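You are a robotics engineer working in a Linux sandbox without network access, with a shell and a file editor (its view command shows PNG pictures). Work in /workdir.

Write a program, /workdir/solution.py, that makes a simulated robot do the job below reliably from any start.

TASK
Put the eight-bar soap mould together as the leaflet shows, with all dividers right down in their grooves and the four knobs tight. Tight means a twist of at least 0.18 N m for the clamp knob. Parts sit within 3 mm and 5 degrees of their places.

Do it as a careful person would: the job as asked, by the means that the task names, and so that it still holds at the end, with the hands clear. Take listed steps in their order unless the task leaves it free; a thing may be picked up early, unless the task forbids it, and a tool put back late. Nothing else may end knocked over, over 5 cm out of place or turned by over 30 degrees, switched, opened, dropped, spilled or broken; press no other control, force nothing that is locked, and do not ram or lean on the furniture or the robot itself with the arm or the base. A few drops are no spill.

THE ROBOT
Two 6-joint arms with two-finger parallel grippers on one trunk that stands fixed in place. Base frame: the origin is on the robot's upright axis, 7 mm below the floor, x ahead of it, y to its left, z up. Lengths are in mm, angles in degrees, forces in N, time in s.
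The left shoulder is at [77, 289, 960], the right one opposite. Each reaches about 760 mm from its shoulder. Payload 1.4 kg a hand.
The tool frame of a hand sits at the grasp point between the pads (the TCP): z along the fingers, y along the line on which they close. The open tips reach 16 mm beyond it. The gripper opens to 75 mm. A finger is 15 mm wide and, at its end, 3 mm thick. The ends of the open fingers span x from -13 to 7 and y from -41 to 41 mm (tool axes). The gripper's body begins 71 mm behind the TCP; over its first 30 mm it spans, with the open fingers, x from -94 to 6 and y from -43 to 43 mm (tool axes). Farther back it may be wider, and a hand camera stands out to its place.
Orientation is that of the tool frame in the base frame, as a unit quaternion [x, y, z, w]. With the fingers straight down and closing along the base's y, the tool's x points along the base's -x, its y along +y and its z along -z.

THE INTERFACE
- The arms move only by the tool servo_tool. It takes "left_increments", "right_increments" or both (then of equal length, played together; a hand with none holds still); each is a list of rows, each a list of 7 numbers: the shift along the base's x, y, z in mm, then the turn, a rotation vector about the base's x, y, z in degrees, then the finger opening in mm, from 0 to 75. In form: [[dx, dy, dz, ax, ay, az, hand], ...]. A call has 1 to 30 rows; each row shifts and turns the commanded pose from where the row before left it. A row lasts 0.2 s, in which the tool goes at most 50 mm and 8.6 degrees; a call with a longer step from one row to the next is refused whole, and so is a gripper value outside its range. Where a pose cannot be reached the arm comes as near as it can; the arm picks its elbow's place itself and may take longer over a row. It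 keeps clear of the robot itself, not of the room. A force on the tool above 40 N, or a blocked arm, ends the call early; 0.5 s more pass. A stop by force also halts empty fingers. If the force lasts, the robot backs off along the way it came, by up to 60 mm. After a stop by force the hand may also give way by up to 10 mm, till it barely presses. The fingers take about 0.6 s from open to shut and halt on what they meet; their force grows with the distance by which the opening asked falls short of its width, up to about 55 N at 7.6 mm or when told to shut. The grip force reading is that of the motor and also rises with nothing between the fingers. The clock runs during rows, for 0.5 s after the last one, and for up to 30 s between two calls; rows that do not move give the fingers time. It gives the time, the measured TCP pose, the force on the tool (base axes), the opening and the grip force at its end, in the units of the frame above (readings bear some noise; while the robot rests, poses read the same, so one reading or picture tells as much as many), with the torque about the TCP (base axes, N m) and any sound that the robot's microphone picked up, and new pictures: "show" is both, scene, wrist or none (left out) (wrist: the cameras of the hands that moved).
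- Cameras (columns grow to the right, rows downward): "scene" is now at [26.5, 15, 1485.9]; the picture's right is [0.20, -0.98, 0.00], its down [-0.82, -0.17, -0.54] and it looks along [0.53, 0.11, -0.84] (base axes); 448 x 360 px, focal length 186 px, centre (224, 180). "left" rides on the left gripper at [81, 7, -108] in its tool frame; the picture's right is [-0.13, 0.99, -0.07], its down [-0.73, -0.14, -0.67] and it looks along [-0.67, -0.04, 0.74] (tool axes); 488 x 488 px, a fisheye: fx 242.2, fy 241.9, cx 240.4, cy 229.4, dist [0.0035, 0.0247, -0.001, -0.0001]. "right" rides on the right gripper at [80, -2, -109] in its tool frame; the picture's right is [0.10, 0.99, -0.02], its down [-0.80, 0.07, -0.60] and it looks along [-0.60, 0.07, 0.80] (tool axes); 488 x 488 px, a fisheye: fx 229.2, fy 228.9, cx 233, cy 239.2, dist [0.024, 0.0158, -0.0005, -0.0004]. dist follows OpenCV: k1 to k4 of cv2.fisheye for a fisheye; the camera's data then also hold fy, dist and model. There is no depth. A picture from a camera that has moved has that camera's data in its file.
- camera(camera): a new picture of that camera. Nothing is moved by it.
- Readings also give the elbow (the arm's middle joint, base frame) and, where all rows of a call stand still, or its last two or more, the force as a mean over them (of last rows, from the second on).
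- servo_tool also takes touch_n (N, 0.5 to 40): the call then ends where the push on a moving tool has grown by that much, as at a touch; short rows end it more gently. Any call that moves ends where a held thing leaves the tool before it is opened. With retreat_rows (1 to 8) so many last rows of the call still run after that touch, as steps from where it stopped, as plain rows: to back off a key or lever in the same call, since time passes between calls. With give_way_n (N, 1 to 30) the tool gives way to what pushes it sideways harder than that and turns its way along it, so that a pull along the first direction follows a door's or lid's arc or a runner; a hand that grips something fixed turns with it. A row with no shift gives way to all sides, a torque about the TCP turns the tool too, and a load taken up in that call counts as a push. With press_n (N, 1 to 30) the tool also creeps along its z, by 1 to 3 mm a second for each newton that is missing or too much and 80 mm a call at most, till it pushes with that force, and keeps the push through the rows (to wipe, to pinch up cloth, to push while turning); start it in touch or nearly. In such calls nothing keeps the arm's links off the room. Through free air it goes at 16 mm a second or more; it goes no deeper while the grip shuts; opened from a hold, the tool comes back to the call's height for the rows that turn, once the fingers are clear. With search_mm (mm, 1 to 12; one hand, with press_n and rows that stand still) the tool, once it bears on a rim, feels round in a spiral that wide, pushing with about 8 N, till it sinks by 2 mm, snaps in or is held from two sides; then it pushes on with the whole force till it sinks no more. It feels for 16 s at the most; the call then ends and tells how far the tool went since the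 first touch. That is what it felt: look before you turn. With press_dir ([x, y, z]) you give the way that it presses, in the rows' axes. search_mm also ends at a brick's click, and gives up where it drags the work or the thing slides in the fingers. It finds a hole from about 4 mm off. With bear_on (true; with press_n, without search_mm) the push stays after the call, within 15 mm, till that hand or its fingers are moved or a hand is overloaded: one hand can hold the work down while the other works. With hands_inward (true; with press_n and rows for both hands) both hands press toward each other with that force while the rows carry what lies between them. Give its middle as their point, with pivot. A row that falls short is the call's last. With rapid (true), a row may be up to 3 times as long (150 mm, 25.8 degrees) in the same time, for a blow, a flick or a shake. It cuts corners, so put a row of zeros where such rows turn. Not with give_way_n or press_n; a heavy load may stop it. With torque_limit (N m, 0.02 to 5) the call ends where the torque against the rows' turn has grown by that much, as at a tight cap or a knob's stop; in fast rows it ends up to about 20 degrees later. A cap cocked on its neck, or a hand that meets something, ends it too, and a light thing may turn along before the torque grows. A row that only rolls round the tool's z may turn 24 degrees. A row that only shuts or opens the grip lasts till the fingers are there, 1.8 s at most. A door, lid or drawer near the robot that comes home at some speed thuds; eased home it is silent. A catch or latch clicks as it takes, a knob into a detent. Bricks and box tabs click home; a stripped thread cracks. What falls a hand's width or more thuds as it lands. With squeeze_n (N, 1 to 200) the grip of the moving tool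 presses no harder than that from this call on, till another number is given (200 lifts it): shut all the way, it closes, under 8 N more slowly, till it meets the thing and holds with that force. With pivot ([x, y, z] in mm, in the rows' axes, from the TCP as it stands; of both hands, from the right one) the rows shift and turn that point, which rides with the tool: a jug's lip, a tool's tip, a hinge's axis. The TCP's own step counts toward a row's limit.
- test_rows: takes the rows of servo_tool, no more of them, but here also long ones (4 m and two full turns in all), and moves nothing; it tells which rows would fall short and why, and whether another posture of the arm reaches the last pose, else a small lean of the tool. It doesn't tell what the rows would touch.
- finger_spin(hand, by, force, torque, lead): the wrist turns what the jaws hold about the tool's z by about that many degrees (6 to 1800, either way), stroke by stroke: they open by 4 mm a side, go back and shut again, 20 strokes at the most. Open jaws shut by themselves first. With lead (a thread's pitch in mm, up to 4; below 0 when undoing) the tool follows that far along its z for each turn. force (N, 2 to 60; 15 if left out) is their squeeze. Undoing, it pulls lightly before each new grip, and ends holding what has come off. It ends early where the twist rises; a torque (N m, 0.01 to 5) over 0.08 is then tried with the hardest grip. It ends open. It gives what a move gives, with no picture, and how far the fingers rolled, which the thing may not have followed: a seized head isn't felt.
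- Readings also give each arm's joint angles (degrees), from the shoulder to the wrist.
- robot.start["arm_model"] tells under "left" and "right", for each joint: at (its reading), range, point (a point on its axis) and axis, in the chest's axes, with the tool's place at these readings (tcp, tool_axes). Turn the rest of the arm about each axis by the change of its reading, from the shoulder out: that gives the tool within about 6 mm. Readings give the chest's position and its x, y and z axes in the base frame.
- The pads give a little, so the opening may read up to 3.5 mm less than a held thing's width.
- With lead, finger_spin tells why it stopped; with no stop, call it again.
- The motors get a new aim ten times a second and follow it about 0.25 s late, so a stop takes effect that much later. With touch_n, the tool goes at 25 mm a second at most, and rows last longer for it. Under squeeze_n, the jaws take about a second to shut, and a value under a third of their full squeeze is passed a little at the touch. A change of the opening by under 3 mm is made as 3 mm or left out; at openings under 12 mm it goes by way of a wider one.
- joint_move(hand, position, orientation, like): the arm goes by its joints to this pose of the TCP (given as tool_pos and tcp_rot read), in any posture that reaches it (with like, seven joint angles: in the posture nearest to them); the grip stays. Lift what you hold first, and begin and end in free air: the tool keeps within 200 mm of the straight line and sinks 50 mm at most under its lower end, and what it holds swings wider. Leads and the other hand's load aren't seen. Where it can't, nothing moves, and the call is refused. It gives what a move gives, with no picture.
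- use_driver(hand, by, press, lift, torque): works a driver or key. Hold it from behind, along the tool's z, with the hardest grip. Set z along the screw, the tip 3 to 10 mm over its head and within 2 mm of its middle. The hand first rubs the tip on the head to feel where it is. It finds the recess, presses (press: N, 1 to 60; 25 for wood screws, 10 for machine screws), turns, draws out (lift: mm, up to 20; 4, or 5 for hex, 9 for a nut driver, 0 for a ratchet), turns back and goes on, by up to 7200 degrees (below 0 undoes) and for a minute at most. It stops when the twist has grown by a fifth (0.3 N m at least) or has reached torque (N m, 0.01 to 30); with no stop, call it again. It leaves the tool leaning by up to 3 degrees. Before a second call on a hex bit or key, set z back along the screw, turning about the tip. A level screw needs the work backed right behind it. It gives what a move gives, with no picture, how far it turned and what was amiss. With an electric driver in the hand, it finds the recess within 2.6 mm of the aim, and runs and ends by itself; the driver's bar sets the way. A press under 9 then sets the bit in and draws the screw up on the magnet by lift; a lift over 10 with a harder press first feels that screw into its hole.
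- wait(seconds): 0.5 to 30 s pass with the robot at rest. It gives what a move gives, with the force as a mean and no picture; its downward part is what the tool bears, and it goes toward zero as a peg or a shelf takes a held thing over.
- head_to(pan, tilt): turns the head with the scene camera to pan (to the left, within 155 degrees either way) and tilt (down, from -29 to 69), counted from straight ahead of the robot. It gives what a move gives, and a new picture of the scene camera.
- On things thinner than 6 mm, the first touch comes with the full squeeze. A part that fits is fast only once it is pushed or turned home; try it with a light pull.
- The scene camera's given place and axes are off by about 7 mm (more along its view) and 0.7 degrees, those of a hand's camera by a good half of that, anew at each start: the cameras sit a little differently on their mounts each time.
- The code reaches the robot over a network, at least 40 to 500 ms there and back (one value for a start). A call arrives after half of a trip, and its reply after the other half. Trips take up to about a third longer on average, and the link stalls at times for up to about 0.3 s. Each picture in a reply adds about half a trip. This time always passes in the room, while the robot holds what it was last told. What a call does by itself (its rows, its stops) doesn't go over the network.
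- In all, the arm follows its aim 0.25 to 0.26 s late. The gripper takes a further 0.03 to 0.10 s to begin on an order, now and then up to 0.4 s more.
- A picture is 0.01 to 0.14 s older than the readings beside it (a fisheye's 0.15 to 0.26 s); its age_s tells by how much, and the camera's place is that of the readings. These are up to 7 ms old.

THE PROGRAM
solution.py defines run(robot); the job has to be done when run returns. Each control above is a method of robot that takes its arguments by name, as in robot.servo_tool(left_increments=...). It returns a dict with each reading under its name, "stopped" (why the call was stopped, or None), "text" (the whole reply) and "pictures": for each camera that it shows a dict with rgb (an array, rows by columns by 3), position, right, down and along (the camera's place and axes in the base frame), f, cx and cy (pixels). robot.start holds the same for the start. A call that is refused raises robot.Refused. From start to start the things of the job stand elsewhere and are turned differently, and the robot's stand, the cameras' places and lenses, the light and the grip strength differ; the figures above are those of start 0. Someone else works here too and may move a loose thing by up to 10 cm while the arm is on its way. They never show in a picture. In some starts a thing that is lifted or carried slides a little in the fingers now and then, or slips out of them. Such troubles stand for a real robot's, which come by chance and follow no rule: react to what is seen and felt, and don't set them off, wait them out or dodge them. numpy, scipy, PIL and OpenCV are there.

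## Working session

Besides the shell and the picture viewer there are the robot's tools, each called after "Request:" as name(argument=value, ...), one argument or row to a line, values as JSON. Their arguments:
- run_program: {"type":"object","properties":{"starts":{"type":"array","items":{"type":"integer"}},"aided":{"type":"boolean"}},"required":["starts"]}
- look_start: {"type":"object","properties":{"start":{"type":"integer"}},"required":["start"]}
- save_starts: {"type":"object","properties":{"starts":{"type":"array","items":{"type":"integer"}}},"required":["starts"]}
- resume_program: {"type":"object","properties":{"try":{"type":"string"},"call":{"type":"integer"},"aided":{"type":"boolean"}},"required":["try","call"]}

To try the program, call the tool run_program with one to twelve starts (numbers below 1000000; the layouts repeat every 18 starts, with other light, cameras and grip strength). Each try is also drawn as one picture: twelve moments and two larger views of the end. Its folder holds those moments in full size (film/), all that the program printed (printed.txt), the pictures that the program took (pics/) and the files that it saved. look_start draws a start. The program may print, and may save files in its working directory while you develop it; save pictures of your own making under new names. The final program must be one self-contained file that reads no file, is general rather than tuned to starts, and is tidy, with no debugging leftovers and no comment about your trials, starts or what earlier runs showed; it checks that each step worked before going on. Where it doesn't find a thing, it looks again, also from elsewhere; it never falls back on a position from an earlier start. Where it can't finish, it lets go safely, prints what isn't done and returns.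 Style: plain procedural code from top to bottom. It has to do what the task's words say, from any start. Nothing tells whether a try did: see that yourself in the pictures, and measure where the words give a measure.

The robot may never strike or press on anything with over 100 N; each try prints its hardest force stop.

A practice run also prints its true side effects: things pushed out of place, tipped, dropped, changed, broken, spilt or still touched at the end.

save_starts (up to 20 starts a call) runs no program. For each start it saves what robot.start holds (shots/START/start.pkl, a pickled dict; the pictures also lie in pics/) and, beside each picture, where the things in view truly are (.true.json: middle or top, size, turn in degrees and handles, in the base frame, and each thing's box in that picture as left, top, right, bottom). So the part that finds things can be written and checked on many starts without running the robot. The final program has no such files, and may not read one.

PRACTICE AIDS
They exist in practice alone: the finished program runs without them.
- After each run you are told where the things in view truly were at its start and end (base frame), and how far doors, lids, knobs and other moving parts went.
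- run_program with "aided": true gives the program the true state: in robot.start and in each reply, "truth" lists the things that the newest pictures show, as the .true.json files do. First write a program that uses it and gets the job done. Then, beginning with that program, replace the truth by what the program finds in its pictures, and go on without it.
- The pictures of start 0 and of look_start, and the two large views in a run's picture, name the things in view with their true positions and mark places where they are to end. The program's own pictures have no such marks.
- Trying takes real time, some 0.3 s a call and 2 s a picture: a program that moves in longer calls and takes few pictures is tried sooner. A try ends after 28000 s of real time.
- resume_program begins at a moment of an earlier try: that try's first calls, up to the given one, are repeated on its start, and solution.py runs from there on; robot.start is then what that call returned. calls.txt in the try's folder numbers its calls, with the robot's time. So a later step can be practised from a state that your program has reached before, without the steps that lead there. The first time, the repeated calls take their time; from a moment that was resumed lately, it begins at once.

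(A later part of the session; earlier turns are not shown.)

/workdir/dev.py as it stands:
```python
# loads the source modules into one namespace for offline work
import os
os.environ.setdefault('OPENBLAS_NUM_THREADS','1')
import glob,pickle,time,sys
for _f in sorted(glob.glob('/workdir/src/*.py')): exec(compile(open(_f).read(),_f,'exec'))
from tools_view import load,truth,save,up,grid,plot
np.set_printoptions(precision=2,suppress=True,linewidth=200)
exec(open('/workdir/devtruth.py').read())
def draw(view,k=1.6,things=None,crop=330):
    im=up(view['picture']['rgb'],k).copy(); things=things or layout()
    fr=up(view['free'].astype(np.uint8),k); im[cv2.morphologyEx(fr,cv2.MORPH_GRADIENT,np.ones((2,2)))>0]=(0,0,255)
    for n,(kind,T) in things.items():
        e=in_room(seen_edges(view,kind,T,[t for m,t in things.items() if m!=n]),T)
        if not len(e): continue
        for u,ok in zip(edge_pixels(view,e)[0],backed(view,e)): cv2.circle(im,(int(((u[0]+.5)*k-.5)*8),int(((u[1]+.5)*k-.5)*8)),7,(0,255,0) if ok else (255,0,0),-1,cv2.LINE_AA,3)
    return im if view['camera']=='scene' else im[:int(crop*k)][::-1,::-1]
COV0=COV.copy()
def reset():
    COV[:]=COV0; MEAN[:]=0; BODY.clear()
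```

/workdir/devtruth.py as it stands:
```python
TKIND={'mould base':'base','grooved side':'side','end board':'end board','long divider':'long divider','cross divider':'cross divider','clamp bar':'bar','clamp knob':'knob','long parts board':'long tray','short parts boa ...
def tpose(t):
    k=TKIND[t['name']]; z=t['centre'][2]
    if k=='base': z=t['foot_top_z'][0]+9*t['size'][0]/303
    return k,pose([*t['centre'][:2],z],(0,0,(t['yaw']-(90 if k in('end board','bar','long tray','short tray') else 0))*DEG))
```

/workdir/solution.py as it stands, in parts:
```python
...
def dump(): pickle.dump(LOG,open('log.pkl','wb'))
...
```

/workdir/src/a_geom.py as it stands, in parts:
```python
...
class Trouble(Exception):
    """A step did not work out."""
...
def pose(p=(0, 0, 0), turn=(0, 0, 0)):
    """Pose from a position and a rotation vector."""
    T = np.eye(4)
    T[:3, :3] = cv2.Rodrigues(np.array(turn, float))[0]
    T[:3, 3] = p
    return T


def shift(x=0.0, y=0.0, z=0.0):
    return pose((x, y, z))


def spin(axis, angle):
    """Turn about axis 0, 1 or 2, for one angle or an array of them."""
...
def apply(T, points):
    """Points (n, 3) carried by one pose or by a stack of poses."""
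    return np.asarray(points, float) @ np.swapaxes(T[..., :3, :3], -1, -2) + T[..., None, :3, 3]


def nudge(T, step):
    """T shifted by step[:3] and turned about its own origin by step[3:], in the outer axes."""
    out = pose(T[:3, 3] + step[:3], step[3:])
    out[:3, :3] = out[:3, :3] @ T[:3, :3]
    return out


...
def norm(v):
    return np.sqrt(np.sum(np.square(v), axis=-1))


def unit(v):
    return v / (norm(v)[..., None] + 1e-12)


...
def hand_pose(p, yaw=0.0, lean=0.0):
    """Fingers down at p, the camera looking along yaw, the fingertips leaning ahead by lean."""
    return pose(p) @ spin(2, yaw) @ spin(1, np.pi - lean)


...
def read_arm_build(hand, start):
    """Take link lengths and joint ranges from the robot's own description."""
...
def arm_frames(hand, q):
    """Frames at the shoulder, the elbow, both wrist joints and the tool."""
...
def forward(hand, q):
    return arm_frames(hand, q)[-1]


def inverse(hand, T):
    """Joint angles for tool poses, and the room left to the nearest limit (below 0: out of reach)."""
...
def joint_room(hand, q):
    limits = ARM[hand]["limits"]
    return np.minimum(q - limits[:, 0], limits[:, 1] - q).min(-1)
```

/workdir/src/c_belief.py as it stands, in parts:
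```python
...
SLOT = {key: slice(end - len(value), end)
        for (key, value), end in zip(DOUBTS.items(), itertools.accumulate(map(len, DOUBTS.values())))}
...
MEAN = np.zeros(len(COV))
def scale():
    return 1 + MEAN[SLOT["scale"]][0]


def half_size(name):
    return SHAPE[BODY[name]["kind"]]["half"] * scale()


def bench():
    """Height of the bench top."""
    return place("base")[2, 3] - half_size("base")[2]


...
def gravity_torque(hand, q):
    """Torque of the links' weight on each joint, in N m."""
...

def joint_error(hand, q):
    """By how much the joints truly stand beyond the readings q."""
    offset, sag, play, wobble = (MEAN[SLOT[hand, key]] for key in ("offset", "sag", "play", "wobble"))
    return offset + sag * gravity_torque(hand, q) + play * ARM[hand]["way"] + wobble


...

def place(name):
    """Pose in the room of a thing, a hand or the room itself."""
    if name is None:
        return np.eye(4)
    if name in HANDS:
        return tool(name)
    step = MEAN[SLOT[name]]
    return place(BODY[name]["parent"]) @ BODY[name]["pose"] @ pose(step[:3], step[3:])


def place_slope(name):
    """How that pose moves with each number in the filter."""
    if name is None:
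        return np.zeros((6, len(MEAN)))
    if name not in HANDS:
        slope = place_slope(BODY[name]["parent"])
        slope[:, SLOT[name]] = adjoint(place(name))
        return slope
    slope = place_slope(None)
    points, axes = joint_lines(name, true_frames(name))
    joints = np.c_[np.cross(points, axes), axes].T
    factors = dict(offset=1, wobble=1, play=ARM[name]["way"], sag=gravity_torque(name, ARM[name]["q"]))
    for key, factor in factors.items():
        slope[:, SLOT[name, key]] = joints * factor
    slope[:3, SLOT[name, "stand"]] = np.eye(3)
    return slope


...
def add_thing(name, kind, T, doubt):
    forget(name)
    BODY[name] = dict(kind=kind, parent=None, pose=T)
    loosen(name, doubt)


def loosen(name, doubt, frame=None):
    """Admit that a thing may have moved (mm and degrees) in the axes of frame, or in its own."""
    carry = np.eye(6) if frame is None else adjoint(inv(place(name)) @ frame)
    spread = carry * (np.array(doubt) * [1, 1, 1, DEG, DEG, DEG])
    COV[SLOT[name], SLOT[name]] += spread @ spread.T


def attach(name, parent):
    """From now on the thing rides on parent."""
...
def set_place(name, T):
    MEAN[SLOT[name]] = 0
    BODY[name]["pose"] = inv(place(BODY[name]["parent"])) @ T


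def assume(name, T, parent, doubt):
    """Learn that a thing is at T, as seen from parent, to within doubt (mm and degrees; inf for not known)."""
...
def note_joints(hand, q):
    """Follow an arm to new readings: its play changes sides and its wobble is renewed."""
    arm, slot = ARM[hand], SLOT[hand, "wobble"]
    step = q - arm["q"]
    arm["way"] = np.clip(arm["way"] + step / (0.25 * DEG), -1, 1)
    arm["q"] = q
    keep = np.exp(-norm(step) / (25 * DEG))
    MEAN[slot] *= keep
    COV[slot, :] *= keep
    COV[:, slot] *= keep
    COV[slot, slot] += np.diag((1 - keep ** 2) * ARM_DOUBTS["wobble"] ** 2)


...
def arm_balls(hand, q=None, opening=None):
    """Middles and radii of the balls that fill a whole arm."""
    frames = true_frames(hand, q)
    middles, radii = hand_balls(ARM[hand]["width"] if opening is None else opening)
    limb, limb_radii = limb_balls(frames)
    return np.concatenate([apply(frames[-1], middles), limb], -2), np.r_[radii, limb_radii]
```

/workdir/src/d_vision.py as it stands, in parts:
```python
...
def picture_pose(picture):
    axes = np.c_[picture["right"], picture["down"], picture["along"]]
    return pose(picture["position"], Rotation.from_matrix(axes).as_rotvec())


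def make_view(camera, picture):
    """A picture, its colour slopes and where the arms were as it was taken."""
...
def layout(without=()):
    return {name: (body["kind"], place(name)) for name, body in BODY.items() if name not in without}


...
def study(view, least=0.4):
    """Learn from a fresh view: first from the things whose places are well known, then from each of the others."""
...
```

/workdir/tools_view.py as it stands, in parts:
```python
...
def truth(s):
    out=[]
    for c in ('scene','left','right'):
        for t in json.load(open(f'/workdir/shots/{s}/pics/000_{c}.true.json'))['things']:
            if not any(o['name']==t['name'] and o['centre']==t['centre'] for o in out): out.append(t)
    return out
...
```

```bash
cd /workdir && python - <<'E'
s=open('src/c_belief.py').read()
a=s.index('def joint_error'); b=s.index('def place(name)')
s=s[:a]+'''def joint_error(hand, q, way):
    """By how much the joints truly stand beyond their readings, near q and after going that way."""
    offset, sag, play, wobble = (MEAN[SLOT[hand, key]] for key in ("offset", "sag", "play", "wobble"))
    return offset + sag * gravity_torque(hand, q) + play * way + wobble


def joints(hand):
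    """The true joint angles."""
    return ARM[hand]["read"] + joint_error(hand, ARM[hand]["read"], ARM[hand]["way"])


def true_frames(hand, q=None):
    stand = pose(MEAN[SLOT[hand, "stand"]])
    return [stand @ frame for frame in arm_frames(hand, joints(hand) if q is None else q)]


def tool(hand, q=None):
    """Where the tool truly is at the true joint angles q, or now."""
    return true_frames(hand, q)[-1]


def reach(hand, T):
    """True joint angles that bring the tool to T, and the room left to the joints' limits."""
    q, room = inverse(hand, pose(-MEAN[SLOT[hand, "stand"]]) @ T)
    return q, np.minimum(room + 2 * DEG, joint_room(hand, q - MEAN[SLOT[hand, "offset"]]))


'''+s[b:]
s=s.replace('ARM[name]["q"]','ARM[name]["read"]')
s=s.replace('''    step = q - arm["q"]
    arm["way"] = np.clip(arm["way"] + step / (0.25 * DEG), -1, 1)
    arm["q"] = q
    keep = np.exp(-norm(step) / (25 * DEG))''','''    step = q - arm["read"]
    arm["way"] = np.clip(arm["way"] + step / (np.abs(MEAN[SLOT[hand, "play"]]) + 0.03 * DEG), -1, 1)
    arm["read"] = q
    keep = np.exp(-(norm(step) + min(10 * norm(step), 3 * DEG)) / (25 * DEG))''')
open('src/c_belief.py','w').write(s)
E
cat > src/e_motion.py <<'E'
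# ---------------------------------------------------------------- keeping clear

def solids(without=()):
    """Boxes to keep clear of: the pose that leads into each one's axes, and its two corners."""
    found = [(np.eye(4), np.array([(-2000, -2000, 0), (2000, 2000, bench() if "base" in BODY else 800)])),
             (np.eye(4), np.array([(-300, -380, 850), (130, 380, 905)])),
             (np.eye(4), np.array([(-300, -60, 0), (70, 60, 1600)]))]
    for kind, T in layout(without).values():
        extra = np.array([[-12], [12]]) * (kind == "leaflet")
        found += [(inv(T), box * scale() + extra) for box in SHAPE[kind]["solids"]]
    return found


def clearance(middles, radii, boxes, most=40.0):
    """Least gap between the boxes and each set of balls (..., n, 3), counted up to most."""
    points = middles.reshape(-1, 3)
    radii = np.broadcast_to(radii, middles.shape[:-1]).ravel()
    gaps, floor = np.full(len(points), most), points[:, 2] - radii - most
    for back, (low, high) in boxes:
        rise = back[:3, 2]
        near = np.flatnonzero(floor < np.maximum(rise * low, rise * high).sum() - rise @ back[:3, 3])
        beyond = np.abs(apply(back, points[near]) - (low + high) / 2) - (high - low) / 2
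        inside = np.minimum(np.maximum(np.maximum(beyond[:, 0], beyond[:, 1]), beyond[:, 2]), 0)
        beyond = np.maximum(beyond, 0)
        gaps[near] = np.minimum(gaps[near], np.sqrt(np.einsum("ij,ij->i", beyond, beyond)) + inside - radii[near])
    return gaps.reshape(middles.shape[:-1]).min(-1)


def ball_gap(middles, radii, other_middles, other_radii):
    """Least gap between each set of balls (..., n, 3) and one other set."""
    square = (np.sum(middles ** 2, -1)[..., None] + np.sum(other_middles ** 2, -1) - 2 * middles @ other_middles.T)
    return ((np.sqrt(np.abs(square)) - other_radii).min(-1) - radii).min(-1)


def thing_balls(name):
    """Middles, in its own axes, and radii of balls that fill a thing."""
    half = half_size(name)
    radius = min(half.min(), 6.0)
    rows = [np.linspace(radius - h, h - radius, 1 + int(np.ceil((h - radius) / 4))) for h in half]
    middles = np.array(list(itertools.product(*rows)))
    return middles, np.full(len(middles), radius)


def load_of(hand):
    return next((name for name, body in BODY.items() if body["parent"] == hand), None)


def path_clearance(hand, path):
    """Least gap of an arm and its load to all else, in each posture."""
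    middles, radii = arm_balls(hand, path, max(ARM[hand]["width"], ARM[hand]["opening"]))
    middles, radii = np.delete(middles, np.s_[-13:-10], -2), np.delete(radii, np.s_[-13:-10])
    load = load_of(hand)
    if load:
        carried, carried_radii = thing_balls(load)
        middles = np.concatenate([middles, apply(tool(hand, path) @ inv(tool(hand)) @ place(load), carried)], -2)
        radii = np.r_[radii, carried_radii]
    return np.minimum(clearance(middles, radii, solids([load])), ball_gap(middles, radii, *arm_balls(OTHER[hand])) - 10)


# ---------------------------------------------------------------- moving
# The joints stick: each one trails its command by a lag that is learnt for both directions and added to it.

FIRST_LAG = np.array([[-0.35, -1.4, -0.7, -0.7, -0.6, -0.5], [0.35, 0.8, 0.7, 0.7, 0.6, 0.5]]) * DEG


def read_joints(hand, reply):
    return inverse(hand, pose(reply[f"{hand}_tool_pos"], Rotation.from_quat(reply[f"{hand}_tcp_rot"]).as_rotvec()))[0]


def wake(robot):
    ROBOT.update(robot=robot, reply=robot.start)
    for hand, arm in ARM.items():
        read_arm_build(hand, robot.start)
        q, width = read_joints(hand, robot.start), robot.start[f"{hand}_grip_width"]
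        arm.update(read=q, command=q, way=np.zeros(6), lag=FIRST_LAG.copy(), width=width, opening=min(width, 75.0),
                   mount=inv(forward(hand, q)) @ picture_pose(robot.start["pictures"][hand]))


def order(control, **arguments):
    """Call one of the robot's controls and take in its readings."""
    reply = ROBOT["reply"] = getattr(ROBOT["robot"], control)(**arguments)
    for hand in HANDS:
        note_joints(hand, read_joints(hand, reply))
        ARM[hand]["width"] = reply[f"{hand}_grip_width"]
    return reply


def send(hand, commands, **options):
    """Run through joint commands, one a row. Tells whether all of them ran."""
    arm, rows = ARM[hand], []
    for command in commands:
        step = gap(forward(hand, arm["command"]), forward(hand, command)) / [1, 1, 1, DEG, DEG, DEG]
        parts = 1 + int(max(norm(step[:3]) / 48, norm(step[3:]) / 8.4))
        rows += [[*map(float, step / parts), float(arm["opening"])]] * parts
        arm["command"] = command
    for first in range(0, len(rows), 30):
        reply = order("servo_tool", **{f"{hand}_increments": rows[first:first + 30]}, **options)
        if reply["stopped"] or "out of reach" in reply["text"]:
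            arm["command"] = arm["read"]
            return False
    return True


def follow(hand, path, **options):
    """Go through true joint angles, one set a row, and come to rest."""
    arm = ARM[hand]
    last, way = joints(hand), arm["way"]
    lead = np.clip(arm["command"] - arm["read"], *arm["lag"])
    commands = []
    for q in path:
        moving, rising = np.abs(q - last) > 0.02 * DEG, q > last
        way = np.where(moving, np.where(rising, 1, -1), way)
        lead = np.where(moving, np.where(rising, arm["lag"][1], arm["lag"][0]), lead)
        last = np.where(moving, q, last)
        commands.append(last - joint_error(hand, last - MEAN[SLOT[hand, "offset"]], way) + lead)
    return send(hand, commands + commands[-1:], **options)


def learn_lag(hand, step):
    """After a free move that ended with this step of the joints."""
    arm = ARM[hand]
    for joint in np.flatnonzero(np.abs(step) > 0.4 * DEG):
        side = int(step[joint] > 0)
        miss = arm["command"][joint] - arm["read"][joint] - arm["lag"][side, joint]
        arm["lag"][side, joint] += 0.3 * np.clip(miss, -0.5 * DEG, 0.5 * DEG)


def eased(rows):
    """Shares of the way for a move that would take so many rows at full speed, with a soft start and stop."""
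    speeds = np.ones(int(rows) + 3)
    speeds[:2] *= (0.25, 0.7)
    speeds[-3:] *= (0.75, 0.4, 0.12)
    return np.cumsum(speeds) / speeds.sum()


def postures(hand, poses):
    """Joint angles for tool poses, kept within the joints' limits."""
    limits = ARM[hand]["limits"] + MEAN[SLOT[hand, "offset"]][:, None]
    q, room = reach(hand, np.array(poses))
    if room.min() < -3 * DEG:
        raise Trouble("the arm does not reach that far")
    return np.clip(q, limits[:, 0] + 1.3 * DEG, limits[:, 1] - 1.3 * DEG)


def glide(hand, T, speed=15.0, free=True):
    """Move the tool along a straight line, by speed mm a row."""
    start = tool(hand)
    step = gap(start, T)
    shares = eased(max(norm(step[:3]), 200 * norm(step[3:])) / speed)
    path = postures(hand, [nudge(start, step * share) for share in shares])
    done = follow(hand, path)
    if done and free:
        learn_lag(hand, path[-1] - path[-3])
    return done


def lift(hand, height, speed=12.0):
    """Go straight up by height, or as far as the arm can."""
    start = tool(hand)
    heights = np.linspace(0, height, 12)[1:]
    within = np.cumprod(reach(hand, np.array([shift(z=h) @ start for h in heights]))[1] > -DEG).sum()
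    return glide(hand, shift(z=heights[max(within - 1, 0)]) @ start, speed)


def sweep(hand, a, b):
    """Rows that a move by the joints takes at full speed."""
    poses = forward(hand, np.linspace(a, b, 5))
    steps = np.array([gap(*pair) for pair in zip(poses, poses[1:])])
    return 4 * max(norm(steps[:, :3]).max() / 42, norm(steps[:, 3:]).max() / (7.8 * DEG))


def route(hand, goal):
    """Postures by which the arm gets to goal with the best gap to everything."""
    start = joints(hand)
    limits = ARM[hand]["limits"] + MEAN[SLOT[hand, "offset"]][:, None]
    ends = path_clearance(hand, np.array([start, goal]))
    rise = np.array([0, -1, 0.3, 0.3, 0, 0]) * DEG
    detours = [[]] + [via for k in (6, 12, 20, 30)
                      for via in ([(start + goal) / 2 + k * rise], [start + k * rise, goal + k * rise])]
    detours += [[end + RNG.uniform(0, 35) * rise + RNG.normal(size=6) * 15 * DEG for end in (start, goal)]
                for _ in range(40)]
    best = (-np.inf, None)
    for detour in detours:
        stops = [start, *(np.clip(q, limits[:, 0] + 4 * DEG, limits[:, 1] - 4 * DEG) for q in detour), goal]
        path = np.vstack([np.linspace(a, b, 3 + int(3 * sweep(hand, a, b))) for a, b in zip(stops, stops[1:])])
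        wanted = np.minimum(22, np.minimum(ends[0] + 60 * norm(path - start), ends[1] + 60 * norm(path - goal)) - 2)
        spare = (path_clearance(hand, path) - wanted).min()
        if spare > best[0]:
            best = (spare, stops)
        if spare >= 0:
            break
    if best[0] < -12:
        raise Trouble("there is no clear way for the arm")
    return best[1]


def travel(hand, goal):
    """Go by the joints to a posture, round whatever is in the way."""
    stops = route(hand, goal)
    for a, b in zip(stops, stops[1:]):
        if not follow(hand, a + np.outer(eased(sweep(hand, a, b)), b - a)):
            raise Trouble("the arm was stopped on its way")


def park(hand):
    goal = reach(hand, hand_pose((245, 470 * SIGN[hand], 990), 30 * DEG * SIGN[hand], 10 * DEG))[0]
    if np.abs(goal - joints(hand)).max() > 8 * DEG:
        travel(hand, goal)


def trim(hand, T, within, span=60.0, tries=5):
    """Correct the tool till points span mm ahead and behind are level with T's to within so many mm."""
    probes = [(-span, 0, 20), (span, 0, 20)]
    for attempt in range(tries + 1):
        miss = norm((apply(tool(hand), probes) - apply(T, probes)) * [1, 1, 0.4]).max()
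        if miss < within or attempt == tries:
            return miss
        follow(hand, postures(hand, [T]))


def set_fingers(hand, opening, **options):
    ARM[hand]["opening"] = float(np.clip(opening, 0, 75))
    send(hand, [ARM[hand]["command"]] * 3, **options)


def look(camera):
    """Take a picture and learn from it."""
    return study(make_view(camera, ROBOT["robot"].camera(camera=camera)["pictures"][camera]))
E
cat > src/g_plan.py <<'E'
# ---------------------------------------------------------------- choosing hands and grips

def make_seats():
    """Where each part belongs on the base, in the leaflet's order."""
    def seat(x, y, z, degrees):
        return pose((x, y, z), (0, 0, degrees * DEG))

    return {"side": [seat(0, -90, 31.5, 0), seat(0, 90, 31.5, 180)],
            "end board": [seat(113.4, 0, 31.5, 90), seat(-113.4, 0, 31.5, -90)],
            "long divider": [seat(0, 0, 32, 0)],
            "cross divider": [seat(x, 0, 32, 90) for x in (-54.7, 0, 54.7)],
            "bar": [seat(x, 0, 59, 90) for x in (-128.6, 128.6)],
            "knob": [seat(x, y, 73, 0) for x, y, _ in STUDS]}


SEATS = make_seats()
ENTRY = {"side": 71, "end board": 45, "long divider": 44, "cross divider": 44, "bar": 26, "knob": 16}  # over the seat
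WEIGHT = {"side": 1.4, "end board": 0.6, "long divider": 0.4, "cross divider": 0.3, "bar": 0.9, "knob": 0.1}  # about N


def seat_pose(seat, base=None):
    scaled = seat.copy()
    scaled[:3, 3] *= scale()
    return (place("base") if base is None else base) @ scaled


def twins(kind):
    """The turns that leave a part looking the same."""
    if kind == "knob":
        return spin(2, np.arange(24) * 15 * DEG)
    axes = {"side": [1], "end board": [1], "bar": [0, 1, 2]}.get(kind, [2])
    return np.array([np.eye(4)] + [spin(axis, np.pi) for axis in axes])


def grips(name, all_faces):
    """Tool poses in a part's axes from which it can be held, and how awkward each one is."""
    kind, half = BODY[name]["kind"], half_size(name)
    faces = [0, 180] if kind == "knob" else [0, 180, 90, -90]
    poses, costs = [], []
    for roll in faces if all_faces else faces[:1]:
        height = half[1 if roll % 180 else 2]
        deepest = min(26 * scale(), 2 * height - (4 if kind == "knob" else 1))
        depths = [deepest, 15] if deepest > 20 else [deepest]
        places = [0] if kind == "knob" else np.linspace(-0.75, 0.75, 11) * half[0]
        for depth, x, yaw, lean in itertools.product(depths, places, (0, np.pi), np.arange(-16, 41, 8) * DEG):
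            tips = 16 * np.cos(lean) + max(6 * np.sin(lean), -4 * np.sin(lean))
            poses.append(spin(0, roll * DEG) @ hand_pose((x, 0, height - depth + tips), yaw, lean))
            costs.append((WEIGHT[kind] * x / 45) ** 2 + abs(x) / 100 + lean ** 2 + 1.5 * (depth < deepest))
    return np.array(poses), np.array(costs)


def grip_width(name, grip):
    if BODY[name]["kind"] == "knob":
        return np.full(grip.shape[:-2], 2 * half_size(name)[0])
    return 2 * half_size(name)[np.argmax(np.abs(grip[..., :3, 1]), -1)]


def strain(hand, poses, rise=0.0):
    """How near the joints come to their limits at these tool poses and rise mm above them; inf: out of reach."""
    room = np.minimum(reach(hand, poses)[1], reach(hand, shift(z=rise) @ poses)[1]) / DEG
    return np.where(room > 3, (np.maximum(14 - room, 0) / 8) ** 2, np.inf)


def finger_room(poses, openings, boxes):
    """Least gap between the boxes and a hand at each pose and opening."""
    middles = HAND_BALLS[:, :3] + np.multiply.outer(openings / 2, np.outer(HAND_BALLS[:, 4], (0, 1, 0)))
    radii = HAND_BALLS[:, 3] + np.clip(HAND_BALLS[:, 3] - 8, 0, 4)
    return clearance(apply(poses, middles), radii, boxes, 6.0)


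def access(hand, name, spots, held, rise, slack=4.0):
    """Cost of each grip on the part at each spot, coming from above with slack mm beside each finger."""
    poses = spots[:, None] @ held
    cost = np.where(poses[..., 2, 2] < -0.7, strain(hand, poses, rise), np.inf)
    able = np.isfinite(cost)
    if able.any():
        openings = np.broadcast_to(grip_width(name, held), able.shape)[able] + 2 * slack
        boxes = solids([name])
        room = finger_room(shift(z=3) @ poses[able], openings, boxes)
        cost[able] += np.where(room > -3.5, 0.3 * np.maximum(3 - room, 0) ** 2, np.inf)
    return cost


def resting_spots(name):
    """Poses on the mould at which a part may be stood down for a new grip."""
    kind = BODY[name]["kind"]
    if "divider" in kind:
        return np.zeros((0, 4, 4))
    floor = {"bar": 54, "knob": 64}.get(kind, LINER[2])
    across = (-128.6, 128.6) if kind == "knob" else (-55, 0, 55)
    spots = np.array([seat_pose(pose((x, y, floor + SHAPE[kind]["half"][2]), (0, 0, yaw * DEG)))
                      for x in across for y in (-35, 35) for yaw in range(0, 360, 20)])
    middles, radii = thing_balls(name)
    return spots[clearance(apply(shift(z=8) @ spots, middles), radii, solids([name])) > 6]


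def meeting_spots(all_faces):
    """Poses over the mould at which a part may pass from hand to hand."""
    rolls = range(0, 360, 45) if all_faces else [0]
    return np.array([shift(x, y, bench() + z) @ spin(2, yaw * DEG) @ spin(0, roll * DEG)
                     for x, y, z in ((350, 0, 170), (420, 0, 170), (380, 70, 170), (380, -70, 170), (370, 0, 240))
                     for yaw in range(0, 360, 30) for roll in rolls])


def hands_apart(name, held):
    """For each pair of grips, the gap between two hands that hold the part so."""
    bulk = HAND_BALLS[HAND_BALLS[:, 3] > 12, :4]
    bulk = np.vstack([bulk[np.abs(bulk[:, 1]) != 10], [(0, 0, 8, 12), (-10, 0, -12, 20), (-15, 0, -40, 28),
                                                       (-45, 0, -45, 28), (-72, 0, -58, 24)]])
    middles = np.float32(apply(held, bulk[:, :3]))
    radii = np.float32(bulk[:, 3])
    return np.array([ball_gap(middles, radii, one, radii) for one in middles])


def seating_cost(hand, name, goals, held):
    """Cost of putting a part in its seat, for each of its twin poses there and each grip."""
    kind = BODY[name]["kind"]
    cost = access(hand, name, goals, held, ENTRY[kind] * scale() + 14, 5.0)
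    if kind == "knob":
        for side in (-1, 1):
            cost += strain(hand, (goals @ spin(2, side * 35 * DEG))[:, None] @ held)
    return cost


def next_step(name, seat):
    """The next thing to do to get a part to a seat, with the cost of the whole way."""
    kind, holder = BODY[name]["kind"], BODY[name]["parent"]
    now = place(name) @ twins(kind)
    upward = tool(holder)[:3, 2] * -1 if holder in HANDS else UP
    set_place(name, now[np.argmax(now[:, :3, 2] @ upward - 1e-3 * np.arange(len(now)))])
    all_faces = place(name)[:3, 2] @ upward < 0.5
    held, awkward = grips(name, all_faces)
    if holder in HANDS:
        held, awkward = np.concatenate([held, [inv(place(name)) @ tool(holder)]]), np.r_[awkward, 50]
    goals = seat_pose(seat) @ twins(kind)
    starts = place(name) @ (twins(kind) if kind == "knob" else np.eye(4)[None])
    taking = {hand: access(hand, name, starts, held, 50) + awkward for hand in HANDS if holder not in HANDS}

    to_go, steps = {}, {}
    for hand in HANDS:
        cost = seating_cost(hand, name, goals, held)
        to_go[hand], steps[hand] = cost.min(0), [dict(do="seat", spot=goals[i]) for i in cost.argmin(0)]

    def first_step():
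        if holder in HANDS:
            return dict(steps[holder][-1], hand=holder, cost=to_go[holder][-1])
        hand = min(HANDS, key=lambda h: (taking[h] + to_go[h]).min())
        total = taking[hand] + to_go[hand]
        i, j = np.unravel_index(total.argmin(), total.shape)
        return dict(do="take", hand=hand, grip=inv(place(name)) @ starts[i] @ held[j], cost=total[i, j],
                    then=steps[hand][j])

    def improve(hand, cost, step_for):
        for j in np.flatnonzero(cost < to_go[hand]):
            to_go[hand][j], steps[hand][j] = cost[j], step_for(j)

    if first_step()["cost"] < 6:
        return first_step()
    rests, meetings = resting_spots(name), meeting_spots(all_faces)
    resting = {hand: access(hand, name, rests, held, 70) for hand in HANDS}
    meeting = {hand: strain(hand, meetings[:, None] @ held) + strain(hand, meetings[:, None] @ held @ shift(z=-45))
               for hand in HANDS}
    apart = hands_apart(name, held)
    crowding = np.where(apart > 10, (np.maximum(25 - apart, 0) / 10) ** 2, np.inf)
    for _ in range(3):
        for hand in HANDS:
            if len(rests):
                onward = np.min([(resting[h] + awkward + to_go[h]).min(1) for h in HANDS], 0)
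                cost = resting[hand] + onward[:, None] + 5
                improve(hand, cost.min(0), lambda j: dict(do="rest", spot=rests[cost[:, j].argmin()]))
            for spot, mine, theirs in zip(meetings, meeting[hand], meeting[OTHER[hand]] + awkward + to_go[OTHER[hand]]):
                able = np.flatnonzero(np.isfinite(theirs))
                if len(able) and np.isfinite(mine).any():
                    cost = crowding[:, able] + theirs[able]
                    improve(hand, mine + cost.min(1) + 5,
                            lambda j: dict(do="pass", spot=spot, grip=held[able[cost[j].argmin()]]))
    return first_step()
E
cat > t_plan.py <<'E'
from dev import *
class R: pass
for st in map(int,sys.argv[1:]):
    reset(); R.start=load(st); wake(R); T=truth(st); used=set()
    MEAN[SLOT['scale']]=T[0]['size'][0]/303-1
    for t in T:
        k,P=tpose(t); n=[n for n in NAMES[k] if n not in used][0]; used.add(n)
        if k!='leaflet': add_thing(n,k,P,[0]*6)
    if place('base')[0,3]>420: set_place('base',shift(-40)@place('base'))
    o=[];t0=time.time()
    for kind,seats in SEATS.items():
        for n,seat in zip(NAMES[kind],seats):
            if n not in BODY: continue
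            s=next_step(n,seat); g=s['grip']
            o.append('%s%s%.0f(%.0f,%.0f)'%(s['hand'][0].upper(),s['then']['do'][0],s['cost'],g[0,3],np.arccos(-g[2,2])/DEG))
            set_place(n,seat_pose(seat))
        o.append('|')
    print(st,' '.join(o),'%.0fs'%(time.time()-t0))
E
python t_plan.py 0 1 2 3 4 5 6 7 8 > tmp/o1 & python t_plan.py 9 10 11 12 13 14 15 16 17 > tmp/o2; wait; cat tmp/o1 tmp/o2
```

```text
0 Lr5(0,0) Ls0(0,8) | Rs0(0,0) Rr5(0,8) | Ls0(0,0) | Rs0(26,16) Rs0(-13,16) Rs0(-13,0) | Ls13(0,32) Ls13(0,32) | Ls0(0,0) Ls0(-0,40) Rs0(0,0) Rs0(0,8) | 12s
1 Ls3(-42,0) Ls2(-21,8) | Rr5(0,0) Rr5(0,0) | Ls0(0,8) | Rs0(-12,0) Rs0(-12,8) Rs0(25,16) | Ls12(0,32) Ls12(0,32) | Rs0(0,0) Rs0(0,0) Rr5(-0,0) Rs0(0,32) | 10s
2 Lr5(0,0) Ls0(0,0) | Rs0(0,0) Rr5(0,0) | Ls0(0,0) | Rs0(-12,0) Rs0(-12,0) Rs0(12,0) | Ls0(0,0) Ls0(0,16) | Ls5(0,32) Rs5(0,32) Rs5(-0,32) Rs0(0,0) | 9s
3 Ls3(-44,8) Ls0(-0,8) | Rs0(0,16) Rr5(0,24) | Ls0(0,0) | Rs1(52,40) Rs1(26,32) Rs0(26,16) | Lsinf(-80,16) Lrinf(-80,16) | Ls0(0,0) Ls0(0,24) Rs0(0,0) Rs0(0,32) | 5s
4 Ls1(-0,0) Lr5(0,0) | Rs0(0,0) Rs1(13,0) | Ls0(0,16) | Rs0(-13,8) Rs0(-13,0) Rs0(-13,0) | Ls0(0,8) Ls0(0,32) | Rs4(0,32) Rs4(0,40) Rs4(-0,32) Rs3(0,8) | 3s
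5 Ls0(0,8) Ls0(0,8) | Rs0(0,16) Ls0(12,32) | Ls0(0,0) | Rp7(62,40) Rs1(25,40) Rs0(25,24) | Ls0(0,0) Ls0(-0,0) | Ls3(-0,32) Ls3(0,32) Ls3(0,32) Rs1(-0,40) | 1s
6 Lr5(0,0) Ls4(45,40) | Rs0(0,0) Rr5(0,0) | Ls0(-0,0) | Rs0(27,16) Rs0(-13,8) Rs0(-13,0) | Ls0(0,0) Ls0(0,32) | Ls6(-0,32) Ls6(0,32) Rs6(0,32) Rs6(0,32) | 6s
7 Ls0(0,16) Ls0(0,0) | Lr5(-0,0) Ls2(-12,0) | Ls0(0,0) | Ls0(-12,16) Ls0(24,24) Ls1(24,40) | Ls0(-0,0) Ls0(0,0) | Ls0(-0,0) Ls0(0,0) Ls0(0,0) Ls0(-0,16) | 3s
8 Ls0(0,0) Lr14(0,0) | Rs0(0,8) Rr5(0,32) | Ls0(-0,0) | Ls1(52,40) Rs1(26,40) Rs0(-26,24) | Lsinf(-79,16) Lrinf(-79,16) | Ls0(-0,0) Ls0(0,24) Rs0(0,0) Rs0(-0,32) | 6s
9 Ls0(0,0) Ls0(0,8) | Ls1(-38,40) Rr5(0,24) | Ls0(0,0) | Rs1(26,40) Rs0(26,24) Rs0(26,16) | Ls13(0,32) Ls13(0,32) | Ls0(0,24) Ls0(0,32) Rs0(-0,32) Rs0(0,0) | 6s
10 Lr5(0,0) Lr6(23,8) | Rs2(-41,40) Ls0(-14,32) | Ls0(0,0) | Rs0(27,16) Rs0(27,24) Rs1(-27,32) | Ls0(0,0) Ls0(0,8) | Ls4(-0,32) Ls4(-0,32) Ls4(0,32) Ls4(0,40) | 6s
11 Ls1(0,0) Ls3(46,40) | Rs0(-0,8) Rr5(0,24) | Ls0(0,0) | Ls1(68,40) Rs1(27,32) Rs0(27,16) | Lsinf(-83,16) Lrinf(-83,16) | Ls0(0,0) Ls0(0,16) Rs0(0,0) Rs0(0,24) | 5s
12 Ls0(0,8) Ls0(-0,8) | Rs0(0,16) Rr5(0,32) | Ls0(-0,0) | Ls1(60,40) Rs1(24,40) Rs0(-24,24) | Ls0(-0,0) Ls0(-0,0) | Ls0(0,0) Ls0(-0,8) Ls3(0,32) Rs1(0,32) | 3s
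13 Ls3(-40,8) Ls0(-0,0) | Ls0(0,0) Ls3(-12,8) | Ls0(0,0) | Ls0(24,24) Rs1(24,40) Rs1(24,32) | Ls1(29,0) Ls10(-0,32) | Ls0(0,0) Ls0(0,0) Ls0(-0,0) Ls0(0,24) | 3s
14 Ls0(0,0) Ls0(0,16) | Rs0(0,8) Rr5(0,24) | Ls0(0,0) | Rp7(63,40) Rp7(63,40) Rs0(-13,0) | Ls12(-0,32) Ls12(0,32) | Ls0(0,16) Ls0(0,24) Rs0(0,0) Rs0(0,16) | 7s
15 Ls0(-0,0) Lp13(41,40) | Ls0(0,32) Lsinf(-61,16) | Ls0(0,8) | Ls1(24,40) Ls1(24,40) Rs1(24,40) | Lsinf(-75,16) Ls11(0,32) | Ls0(-0,24) Ls0(0,32) Ls0(0,16) Rs0(0,16) | 5s
16 Ls0(0,0) Lr5(0,0) | Ls0(0,40) Rs2(-39,40) | Ls0(0,8) | Rs1(26,32) Rs0(26,16) Rs0(-13,16) | Lr19(0,32) Ls10(0,32) | Ls0(0,24) Rs0(-0,32) Ls0(0,32) Rs0(0,0) | 5s
17 Ls2(0,8) Ls1(20,40) | Rs0(-0,32) Rr6(-24,40) | Ls0(0,0) | Rp7(59,40) Rs1(36,40) Rs1(24,32) | Ls10(0,32) Ls10(0,32) | Ls0(0,0) Ls0(0,32) Rs0(-0,8) Ls0(0,40) | 4s
```

```bash
cd /workdir && sed -i "s|    if k=='base': z=.*|&\n    if 'tray' in k: z=t['foot_top_z'][0]+4|" devtruth.py && cat > src/f_find.py <<'E'
# ---------------------------------------------------------------- finding things

def look_from(hand, target, offset, twist=0.0):
    """Look at target from about that offset, with the hand twisted by about that much against its arm."""
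    spread = np.linspace(0, 1, 500)
    eyes = target + offset + RNG.normal(size=(500, 3)) * 130 * spread[:, None]
    out = eyes - ARM[hand]["root"]
    slips = RNG.normal(size=500) * spread
    yaws = np.arctan2(out[:, 1], out[:, 0]) + twist + slips
    z = unit(target - eyes)
    y = unit(np.cross(np.c_[np.cos(yaws), np.sin(yaws), 0 * yaws], z))
    poses = np.tile(np.eye(4), (500, 1, 1))
    poses[:, :3] = np.stack([np.cross(y, z), y, z, eyes], -1)
    poses = poses @ spin(1, (10 + RNG.normal(size=500) * 6 * spread) * DEG) @ pose(-ARM[hand]["mount"][:3, 3])
    q, room = reach(hand, poses)
    ranked = np.argsort(norm(eyes - target - offset) + 60 * np.abs(slips))
    q = q[ranked][room[ranked] > 6 * DEG][:60]
    q = q[path_clearance(hand, q) > 25] if len(q) else q
    if not len(q):
        return None
    if not load_of(hand):
        ARM[hand]["opening"] = 75.0
    travel(hand, q[0])
    return look(hand)
E
cat > src/h_skills.py <<'E'
# ---------------------------------------------------------------- taking and putting

def hover(hand, T, height):
    """Travel to a pose that far over T, or as high over it as the arm gets."""
    q, room = reach(hand, np.array([shift(z=h) @ T for h in np.linspace(height, 0, 10)]))
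    if room.max() < DEG:
        raise Trouble("the arm does not reach that far")
    travel(hand, q[np.argmax(room >= min(room.max(), 3 * DEG))])


def shut_on(hand, name):
    """Close the fingers on a part; it then lies square between them."""
    width = float(grip_width(name, inv(place(name)) @ tool(hand)))
    set_fingers(hand, 0)
    set_fingers(hand, 0)
    if not max(width - 4.5, 1.0) < ARM[hand]["width"] < width + 2.5:
        raise Trouble(f"the fingers did not close on the {name}")
    attach(name, hand)
    loosen(name, [1.5, 4, 1.5, 4, 2, 4], tool(hand))
    square_up(hand, name)


def square_up(hand, name):
    T = BODY[name]["pose"] @ pose(MEAN[SLOT[name]][:3], MEAN[SLOT[name]][3:])
    if BODY[name]["kind"] == "knob":
        T = T @ spin(2, np.arctan2(-T[1, 0], T[1, 1]))
        set_place(name, tool(hand) @ T)
    axis = np.argmax(np.abs(T[1, :3]))
    square = pose(turn=np.cross(T[:3, axis] * np.sign(T[1, axis]), (0, 1, 0))) @ T
    square[1, 3] = 0
    doubt = np.array([np.inf] * 3 + [0.7] * 3)
    doubt[axis], doubt[3 + axis] = 0.7, np.inf
    assume(name, tool(hand) @ square, hand, doubt)


def take(name, hand, grip):
    park(OTHER[hand])
    ARM[hand]["opening"] = 75.0
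    hover(hand, place(name) @ grip, 75)
    loosen(name, [3, 3, 2, 1, 0.5, 1.5])
    look(hand)
    T, width = place(name) @ grip, float(grip_width(name, grip))
    slacks = np.array([8.0, 6, 5, 4, 3, 2])
    room = finger_room(np.tile(shift(z=5) @ T, (6, 1, 1)), width + 2 * slacks, solids([name]))
    ARM[hand]["opening"] = width + 2 * slacks[np.argmax(np.minimum(room, slacks))]
    above = max(apply(place(name), thing_balls(name)[0])[:, 2]) + 28 - T[2, 3]
    glide(hand, shift(z=above) @ T)
    look(hand)
    T = place(name) @ grip
    trim(hand, shift(z=above - 2) @ T, 1.0, span=15)
    glide(hand, T, 5)
    trim(hand, T, 0.8, span=15, tries=2)
    shut_on(hand, name)
    lift(hand, 60)
    look(hand)


def tool_for(hand, name, T):
    """The tool pose that brings a held part to T."""
    return T @ inv(place(name)) @ tool(hand)


def let_go(hand, name, parent):
    attach(name, parent)
    set_fingers(hand, max(ARM[hand]["width"] + 10, 13))
    loosen(name, [1.5, 1.5, 2, 2, 1, 1])
    loosen("base", [1.5, 1.5, 0, 0, 0, 0.5])
    lift(hand, 55)
    set_fingers(hand, 75)
    look(hand)


def rest(hand, name, spot):
    hover(hand, tool_for(hand, name, spot), 95)
    loosen(name, [2, 0.2, 2, 0.2, 2, 0.2], tool(hand))
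    look(hand)
    glide(hand, tool_for(hand, name, shift(z=10) @ spot))
    glide(hand, tool_for(hand, name, shift(z=-2.5) @ spot), 3, free=False)
    let_go(hand, name, None)


def line_up(hand, name, T, within):
    """Bring a held part to T, by the pictures."""
    ends = half_size(name) * [(-1, 0, -1), (1, 0, -1)]
    for attempt in range(8):
        miss = norm((apply(place(name), ends) - apply(T(), ends)) * [1, 1, 0.3]).max()
        if miss < within:
            look(hand)
            miss = norm((apply(place(name), ends) - apply(T(), ends)) * [1, 1, 0.3]).max()
            if miss < within * 1.2:
                break
        print('   trim', gap(np.eye(4), inv(T()) @ place(name)) / [1, 1, 1, DEG, DEG, DEG])
        follow(hand, postures(hand, [tool_for(hand, name, T())]))
    print('   lined', gap(np.eye(4), inv(T()) @ place(name)) / [1, 1, 1, DEG, DEG, DEG])


def wiggle(hand, name, T, size, rows=28):
    k = np.arange(1, rows + 1)
    swell = size * np.minimum(k / (0.6 * rows), 1) * np.minimum((rows - k) / 3, 1)
    steps = np.c_[0.7 * np.sin(k * 0.8), np.cos(k * 0.8), 0 * k, 0 * k, 0 * k, np.sin(k * 1.4) * 0.5 / half_size(name)[0]]
    follow(hand, postures(hand, [tool_for(hand, name, T @ pose(s[:3], s[3:])) for s in steps * swell[:, None]]))


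def seat_part(hand, name, spot):
    on_base, entry = inv(place("base")) @ spot, ENTRY[BODY[name]["kind"]] * scale()

    def over(height):
        return shift(z=height) @ place("base") @ on_base

    def height():
        print('   at', gap(np.eye(4), inv(over(0)) @ place(name)) / [1, 1, 1, DEG, DEG, DEG], 'entry %.1f' % entry)
        return place(name)[2, 3] - over(0)[2, 3]

    hover(hand, tool_for(hand, name, over(entry + 12)), 35)
    loosen(name, [2, 0.2, 2, 0.2, 2, 0.2], tool(hand))
    look(hand)
    for attempt in range(4):
        glide(hand, tool_for(hand, name, over(entry + 5)), 8)
        look(hand)
        line_up(hand, name, lambda: over(entry + 4), 0.7)
        glide(hand, tool_for(hand, name, over(entry - 7)), 2, free=False)
        if height() > entry - 3.5:
            wiggle(hand, name, over(entry - 7), 3)
        if height() < entry - 3.5:
            break
        loosen(name, [1, 0.2, 1, 0.2, 2, 0.2], tool(hand))
    else:
        raise Trouble("no entry")
    glide(hand, tool_for(hand, name, over(-4)), 4, free=False)
    if height() > 1.5:
        wiggle(hand, name, over(-4), 3)
    loosen(name, [1, 0.3, 1, 0.5, 2, 0.5], tool(hand))
    loosen("base", [1, 1, 0, 0, 0, 0.5])
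    look(hand)
    height()
    let_go(hand, name, "base")
    height()
E
cat > devh.py <<'E'
# development harness, appended to the program by build.py
import pickle, time, sys, copy, traceback, zlib
np.set_printoptions(precision=1, suppress=True, linewidth=200)
LOG=[]; OUT=[]; TRUE=[]
_print=print
def print(*a):
    OUT.append('[%d %.0fs] '%(NCALL[0],ROBOT['reply']['t'] if 'reply' in ROBOT else 0)+' '.join(str(x) for x in a))
NCALL=[0]
def snapshot():
    return zlib.compress(pickle.dumps(dict(MEAN=MEAN,COV=COV,BODY=BODY,ARM=ARM,ROBOT={k:v for k,v in ROBOT.items() if k not in('robot','reply','views')})),1)
def restore(b):
    s=pickle.loads(zlib.decompress(b)); MEAN[:]=s['MEAN']; COV[:]=s['COV']; BODY.clear(); BODY.update(s['BODY']); ROBOT.update(s['ROBOT'])
    for h in HANDS: ARM[h].clear(); ARM[h].update(s['ARM'][h])
class Spy:
    def __init__(s,r): s.r=r; s.start=r.start; s.Refused=r.Refused; LOG.append(('start',{},r.start,None))
    def __getattr__(s,n):
        def f(**k):
            sn=snapshot() if n in('camera','head_to') else None
            r=getattr(s.r,n)(**k); NCALL[0]+=1
            if r.get('stopped') or 'out of reach' in r['text'] or 'sound' in r['text'] or 'would meet' in r['text'] or n=='finger_spin': print('!!',n,r.get('stopped'),[l for l in r['text'].split('\n') if not l.startswith(('left','right','chest','head','t:'))])
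            LOG.append((n,k,r,sn))
            if n=='camera' and 'truth' in r: TRUE[:]=r['truth']
            return r
        return f
def traced(f):
    def g(*a,**k):
        print(f.__name__,*[x for x in a if isinstance(x,str)]); return f(*a,**k)
    return g
for _n in ('take','rest','seat_part','let_go','hand_over','screw_on','drag_base','press_home','search_for','survey'):
    if _n in globals(): globals()[_n]=traced(globals()[_n])
_study=study
def study(view,*a,**k):
    r=_study(view,*a,**k); h=view['camera']; n=load_of(h) if h in HANDS else None
    print('  look',h[0],' '.join('%s%s:%.2f/%d'%(m[:2],m[-1],*b) for m,b in view['backing'].items() if b[1]>60 or m==n),('held %s w%.1f'%(gap(np.eye(4),inv(place(n))@tool(h)@spin(1,np.pi)@spin(2,0 if (inv(place(n))@tool(h))[1,1]>0 else np.pi))/[1,1,1,DEG,DEG,DEG],ARM[h]['width']) if n else ''))
    return r
def from_truth(T):
    for t in T:
        k,P=tpose(t)
        if k=='leaflet': P=P@spin(2,-np.pi/2 if abs(P[0,0])>.7 else 0); P=P@spin(2,np.pi if P[0,1]<0 else 0); P=P@shift(y=-48)@spin(0,-LEAFLET_LEAN)
        if any(b['kind']==k and norm(b.get('first',place(n))[:3,3]-P[:3,3])<8 for n,b in BODY.items()): continue
        free=[n for n in NAMES[k] if n not in BODY]
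        if free:
            add_thing(free[0],k,P,[.5,.5,.7,.03,.03,.4] if k=='base' else [.6,.6,1,.3,.2,.4]); BODY[free[0]]['first']=P
_run=globals().get('run')
def run(robot):
    t0=time.time()
    try: (globals().get('devrun') or _run)(Spy(robot))
    except BaseException: print(traceback.format_exc())
    finally:
        print('real %.0f cpu %.0f'%(time.time()-t0,time.process_time()))
        open('out.txt','w').write('\n'.join(OUT)+'\n'); pickle.dump(LOG,open('log.pkl','wb')); _print('\n'.join(OUT[-2:])[-300:])
E
cat > build.py <<'E'
import glob,sys
s='\n\n'.join(open(f).read().strip('\n')+'\n' for f in sorted(glob.glob('/workdir/src/*.py')))
if sys.argv[1:]!=['final']:
    s+='\n\n'+open('/workdir/devtruth.py').read()+open('/workdir/devh.py').read()+''.join(open(f).read() for f in sys.argv[1:])
open('/workdir/solution.py','w').write(s); compile(s,'solution.py','exec'); print(len(s.split('\n')),'lines')
E
cat > x1.py <<'E'
def devsurvey(robot):
    wake(robot); from_truth(robot.start['truth'])
    b=place('base')[:3,3]
    for h in HANDS: park(h)
    look('scene'); from_truth(TRUE)
    for h in HANDS[::-1]:
        s=SIGN[h]
        for off,tw in(((-80,60*s,290),0),((-130,130*s,230),50*s),((-30,0,250),-50*s)):
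            look_from(h,b,np.array(off),tw*DEG); from_truth(TRUE)
        c=np.mean([place(n)[:3,3] for n in BODY if BODY[n]['kind'] in (('side','bar','long divider') if h=='left' else ('end board','cross divider','knob'))],0); c[2]=b[2]+20
        for off,tw in(((-70,-70*s,290),0),((-70,70*s,290),0),((30,0,270),80*s)):
            look_from(h,c,np.array(off),tw*DEG); from_truth(TRUE)
        park(h)
    print('scale',scale(),list(BODY))
def devplace(name,seat):
    for k in range(8):
        s=next_step(name,seat); print(name,s['do'],s['hand'],'%.1f'%s['cost'])
        if not np.isfinite(s['cost']) or s['do']=='pass': return
        if s['do']=='take': take(name,s['hand'],s['grip'])
        if s['do']=='rest': rest(s['hand'],name,s['spot'])
        if s['do']=='seat': return seat_part(s['hand'],name,s['spot'])
def devrun(robot):
    devsurvey(robot)
    for kind in list(SEATS)[:5]:
        for n,seat in zip(NAMES[kind],SEATS[kind]): devplace(n,seat)
E
python build.py x1.py
```

```text
1421 lines
```

Request:
run_program(
  starts=[0,2],
  aided=true,
)

```text
start 0: the program ran to its end; ended at 579 s after 338 calls; force stops 0; side effects: bm cross0 is still touched; picture: runs/010_start0/film.png
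truly, at the start (base frame, mm): mould base middle [423.0, 66.0, 791.0], turned -88.0 degrees; grooved side middle [404.0, 344.0, 777.0], turned -162.0 degrees; clamp bar middle [396.0, 487.0, 760.0], turned -73.0 degrees; grooved side middle [418.0, 302.0, 777.0], turned -162.0 degrees; clamp bar middle [377.0, 426.0, 760.0], turned -77.0 degrees; long divider middle [391.0, 385.0, 777.0], turned -162.0 degrees; end board middle [476.0, -158.0, 777.0], turned 98.0 degrees; end board middle [482.0, -201.0, 777.0], turned 98.0 degrees; cross divider middle [490.0, -259.0, 777.0], turned -175.0 degrees; cross divider middle [495.0, -287.0, 777.0], turned -172.0 degrees; cross divider middle [488.0, -318.0, 777.0], turned -169.0 degrees; clamp knob middle [308.0, -156.0, 757.0], turned 25.0 degrees; clamp knob middle [369.0, -229.0, 764.0], turned -92.0 degrees; clamp knob middle [373.0, -281.0, 764.0], turned 162.0 degrees; clamp knob middle [357.0, -353.0, 764.0], turned -157.0 degrees; long parts board middle [390.0, 386.0, 759.0], turned -72.0 degrees
truly, at the end (base frame, mm): mould base middle [423.0, 66.0, 791.0], turned -88.0 degrees; grooved side middle [333.0, 65.0, 790.0], turned -88.0 degrees; clamp bar middle [396.0, 487.0, 760.0], turned -73.0 degrees; grooved side middle [513.0, 69.0, 790.0], turned 92.0 degrees; clamp bar middle [377.0, 426.0, 760.0], turned -77.0 degrees; long divider middle [423.0, 67.0, 804.0], turned 92.0 degrees; end board middle [426.0, -47.0, 790.0], turned 91.0 degrees; end board middle [419.0, 179.0, 790.0], turned -89.0 degrees; cross divider middle [422.0, 121.0, 828.0], turned -179.0 degrees; cross divider middle [495.0, -287.0, 777.0], turned -172.0 degrees; cross divider middle [488.0, -318.0, 777.0], turned -169.0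 degrees; clamp knob middle [369.0, -229.0, 764.0], turned -92.0 degrees; clamp knob middle [373.0, -281.0, 764.0], turned 162.0 degrees; clamp knob middle [357.0, -353.0, 764.0], turned -157.0 degrees; long parts board middle [390.0, 386.0, 759.0], turned -72.0 degrees; soap mould leaflet middle [706.0, 69.0, 879.0], turned -79.0 degrees
ne 1371, in g
    print(f.__name__,*[x for x in a if isinstance(x,str)]); return f(*a,**k)
                                                                   ~^^^^^^^^
  File "solution.py", line 1327, in seat_part
    raise Trouble("no entry")
<run_path>.Trouble: no entry

[338 579s] real 961 cpu 57

start 2: the program ran to its end; ended at 635 s after 335 calls; force stops 0; side effects: the hand isn't clear of bm cross2; picture: runs/010_start2/film.png
truly, at the start (base frame, mm): mould base middle [338.0, 20.0, 781.0], turned -83.0 degrees; grooved side middle [329.0, 319.0, 768.0], turned -179.0 degrees; clamp bar middle [326.0, 448.0, 752.0], turned 86.0 degrees; grooved side middle [335.0, 268.0, 768.0], turned 179.0 degrees; clamp bar middle [338.0, 392.0, 752.0], turned 89.0 degrees; long divider middle [337.0, 351.0, 768.0], turned 179.0 degrees; end board middle [372.0, -184.0, 768.0], turned 106.0 degrees; end board middle [383.0, -224.0, 768.0], turned 106.0 degrees; cross divider middle [394.0, -264.0, 768.0], turned -164.0 degrees; cross divider middle [405.0, -303.0, 768.0], turned -164.0 degrees; cross divider middle [416.0, -343.0, 768.0], turned 29.0 degrees; clamp knob middle [246.0, -206.0, 755.0], turned 64.0 degrees; clamp knob middle [257.0, -276.0, 755.0], turned -148.0 degrees; clamp knob middle [287.0, -312.0, 755.0], turned 150.0 degrees; clamp knob middle [276.0, -417.0, 751.0], turned -70.0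 degrees; short parts board middle [366.0, -270.0, 751.0], turned -74.0 degrees
truly, at the end (base frame, mm): mould base middle [338.0, 20.0, 781.0], turned -83.0 degrees; grooved side middle [253.0, 8.0, 780.0], turned -83.0 degrees; clamp bar middle [326.0, 448.0, 752.0], turned 86.0 degrees; grooved side middle [423.0, 31.0, 780.0], turned 98.0 degrees; clamp bar middle [338.0, 392.0, 752.0], turned 89.0 degrees; long divider middle [339.0, 20.0, 779.0], turned 97.0 degrees; end board middle [352.0, -87.0, 780.0], turned 97.0 degrees; end board middle [324.0, 127.0, 780.0], turned -83.0 degrees; cross divider middle [332.0, 72.0, 779.0], turned -172.0 degrees; cross divider middle [339.0, 20.0, 780.0], turned -172.0 degrees; cross divider middle [423.0, -344.0, 763.0], turned 38.0 degrees; clamp knob middle [243.0, -204.0, 755.0], turned 65.0 degrees; clamp knob middle [255.0, -273.0, 755.0], turned -147.0 degrees; clamp knob middle [286.0, -309.0, 755.0], turned 150.0 degrees; clamp knob middle [276.0, -417.0, 751.0], turned -70.0 degrees; short parts board middle [365.0, -267.0, 751.0], turned -74.0 degrees
^^^^^^^^
  File "solution.py", line 1252, in take
    shut_on(hand, name)
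    ~~~~~~~^^^^^^^^^^^^
  File "solution.py", line 1216, in shut_on
    raise Trouble(f"the fingers did not close on the {name}")
<run_path>.Trouble: the fingers did not close on the cross divider 3

[335 635s] real 945 cpu 65
```

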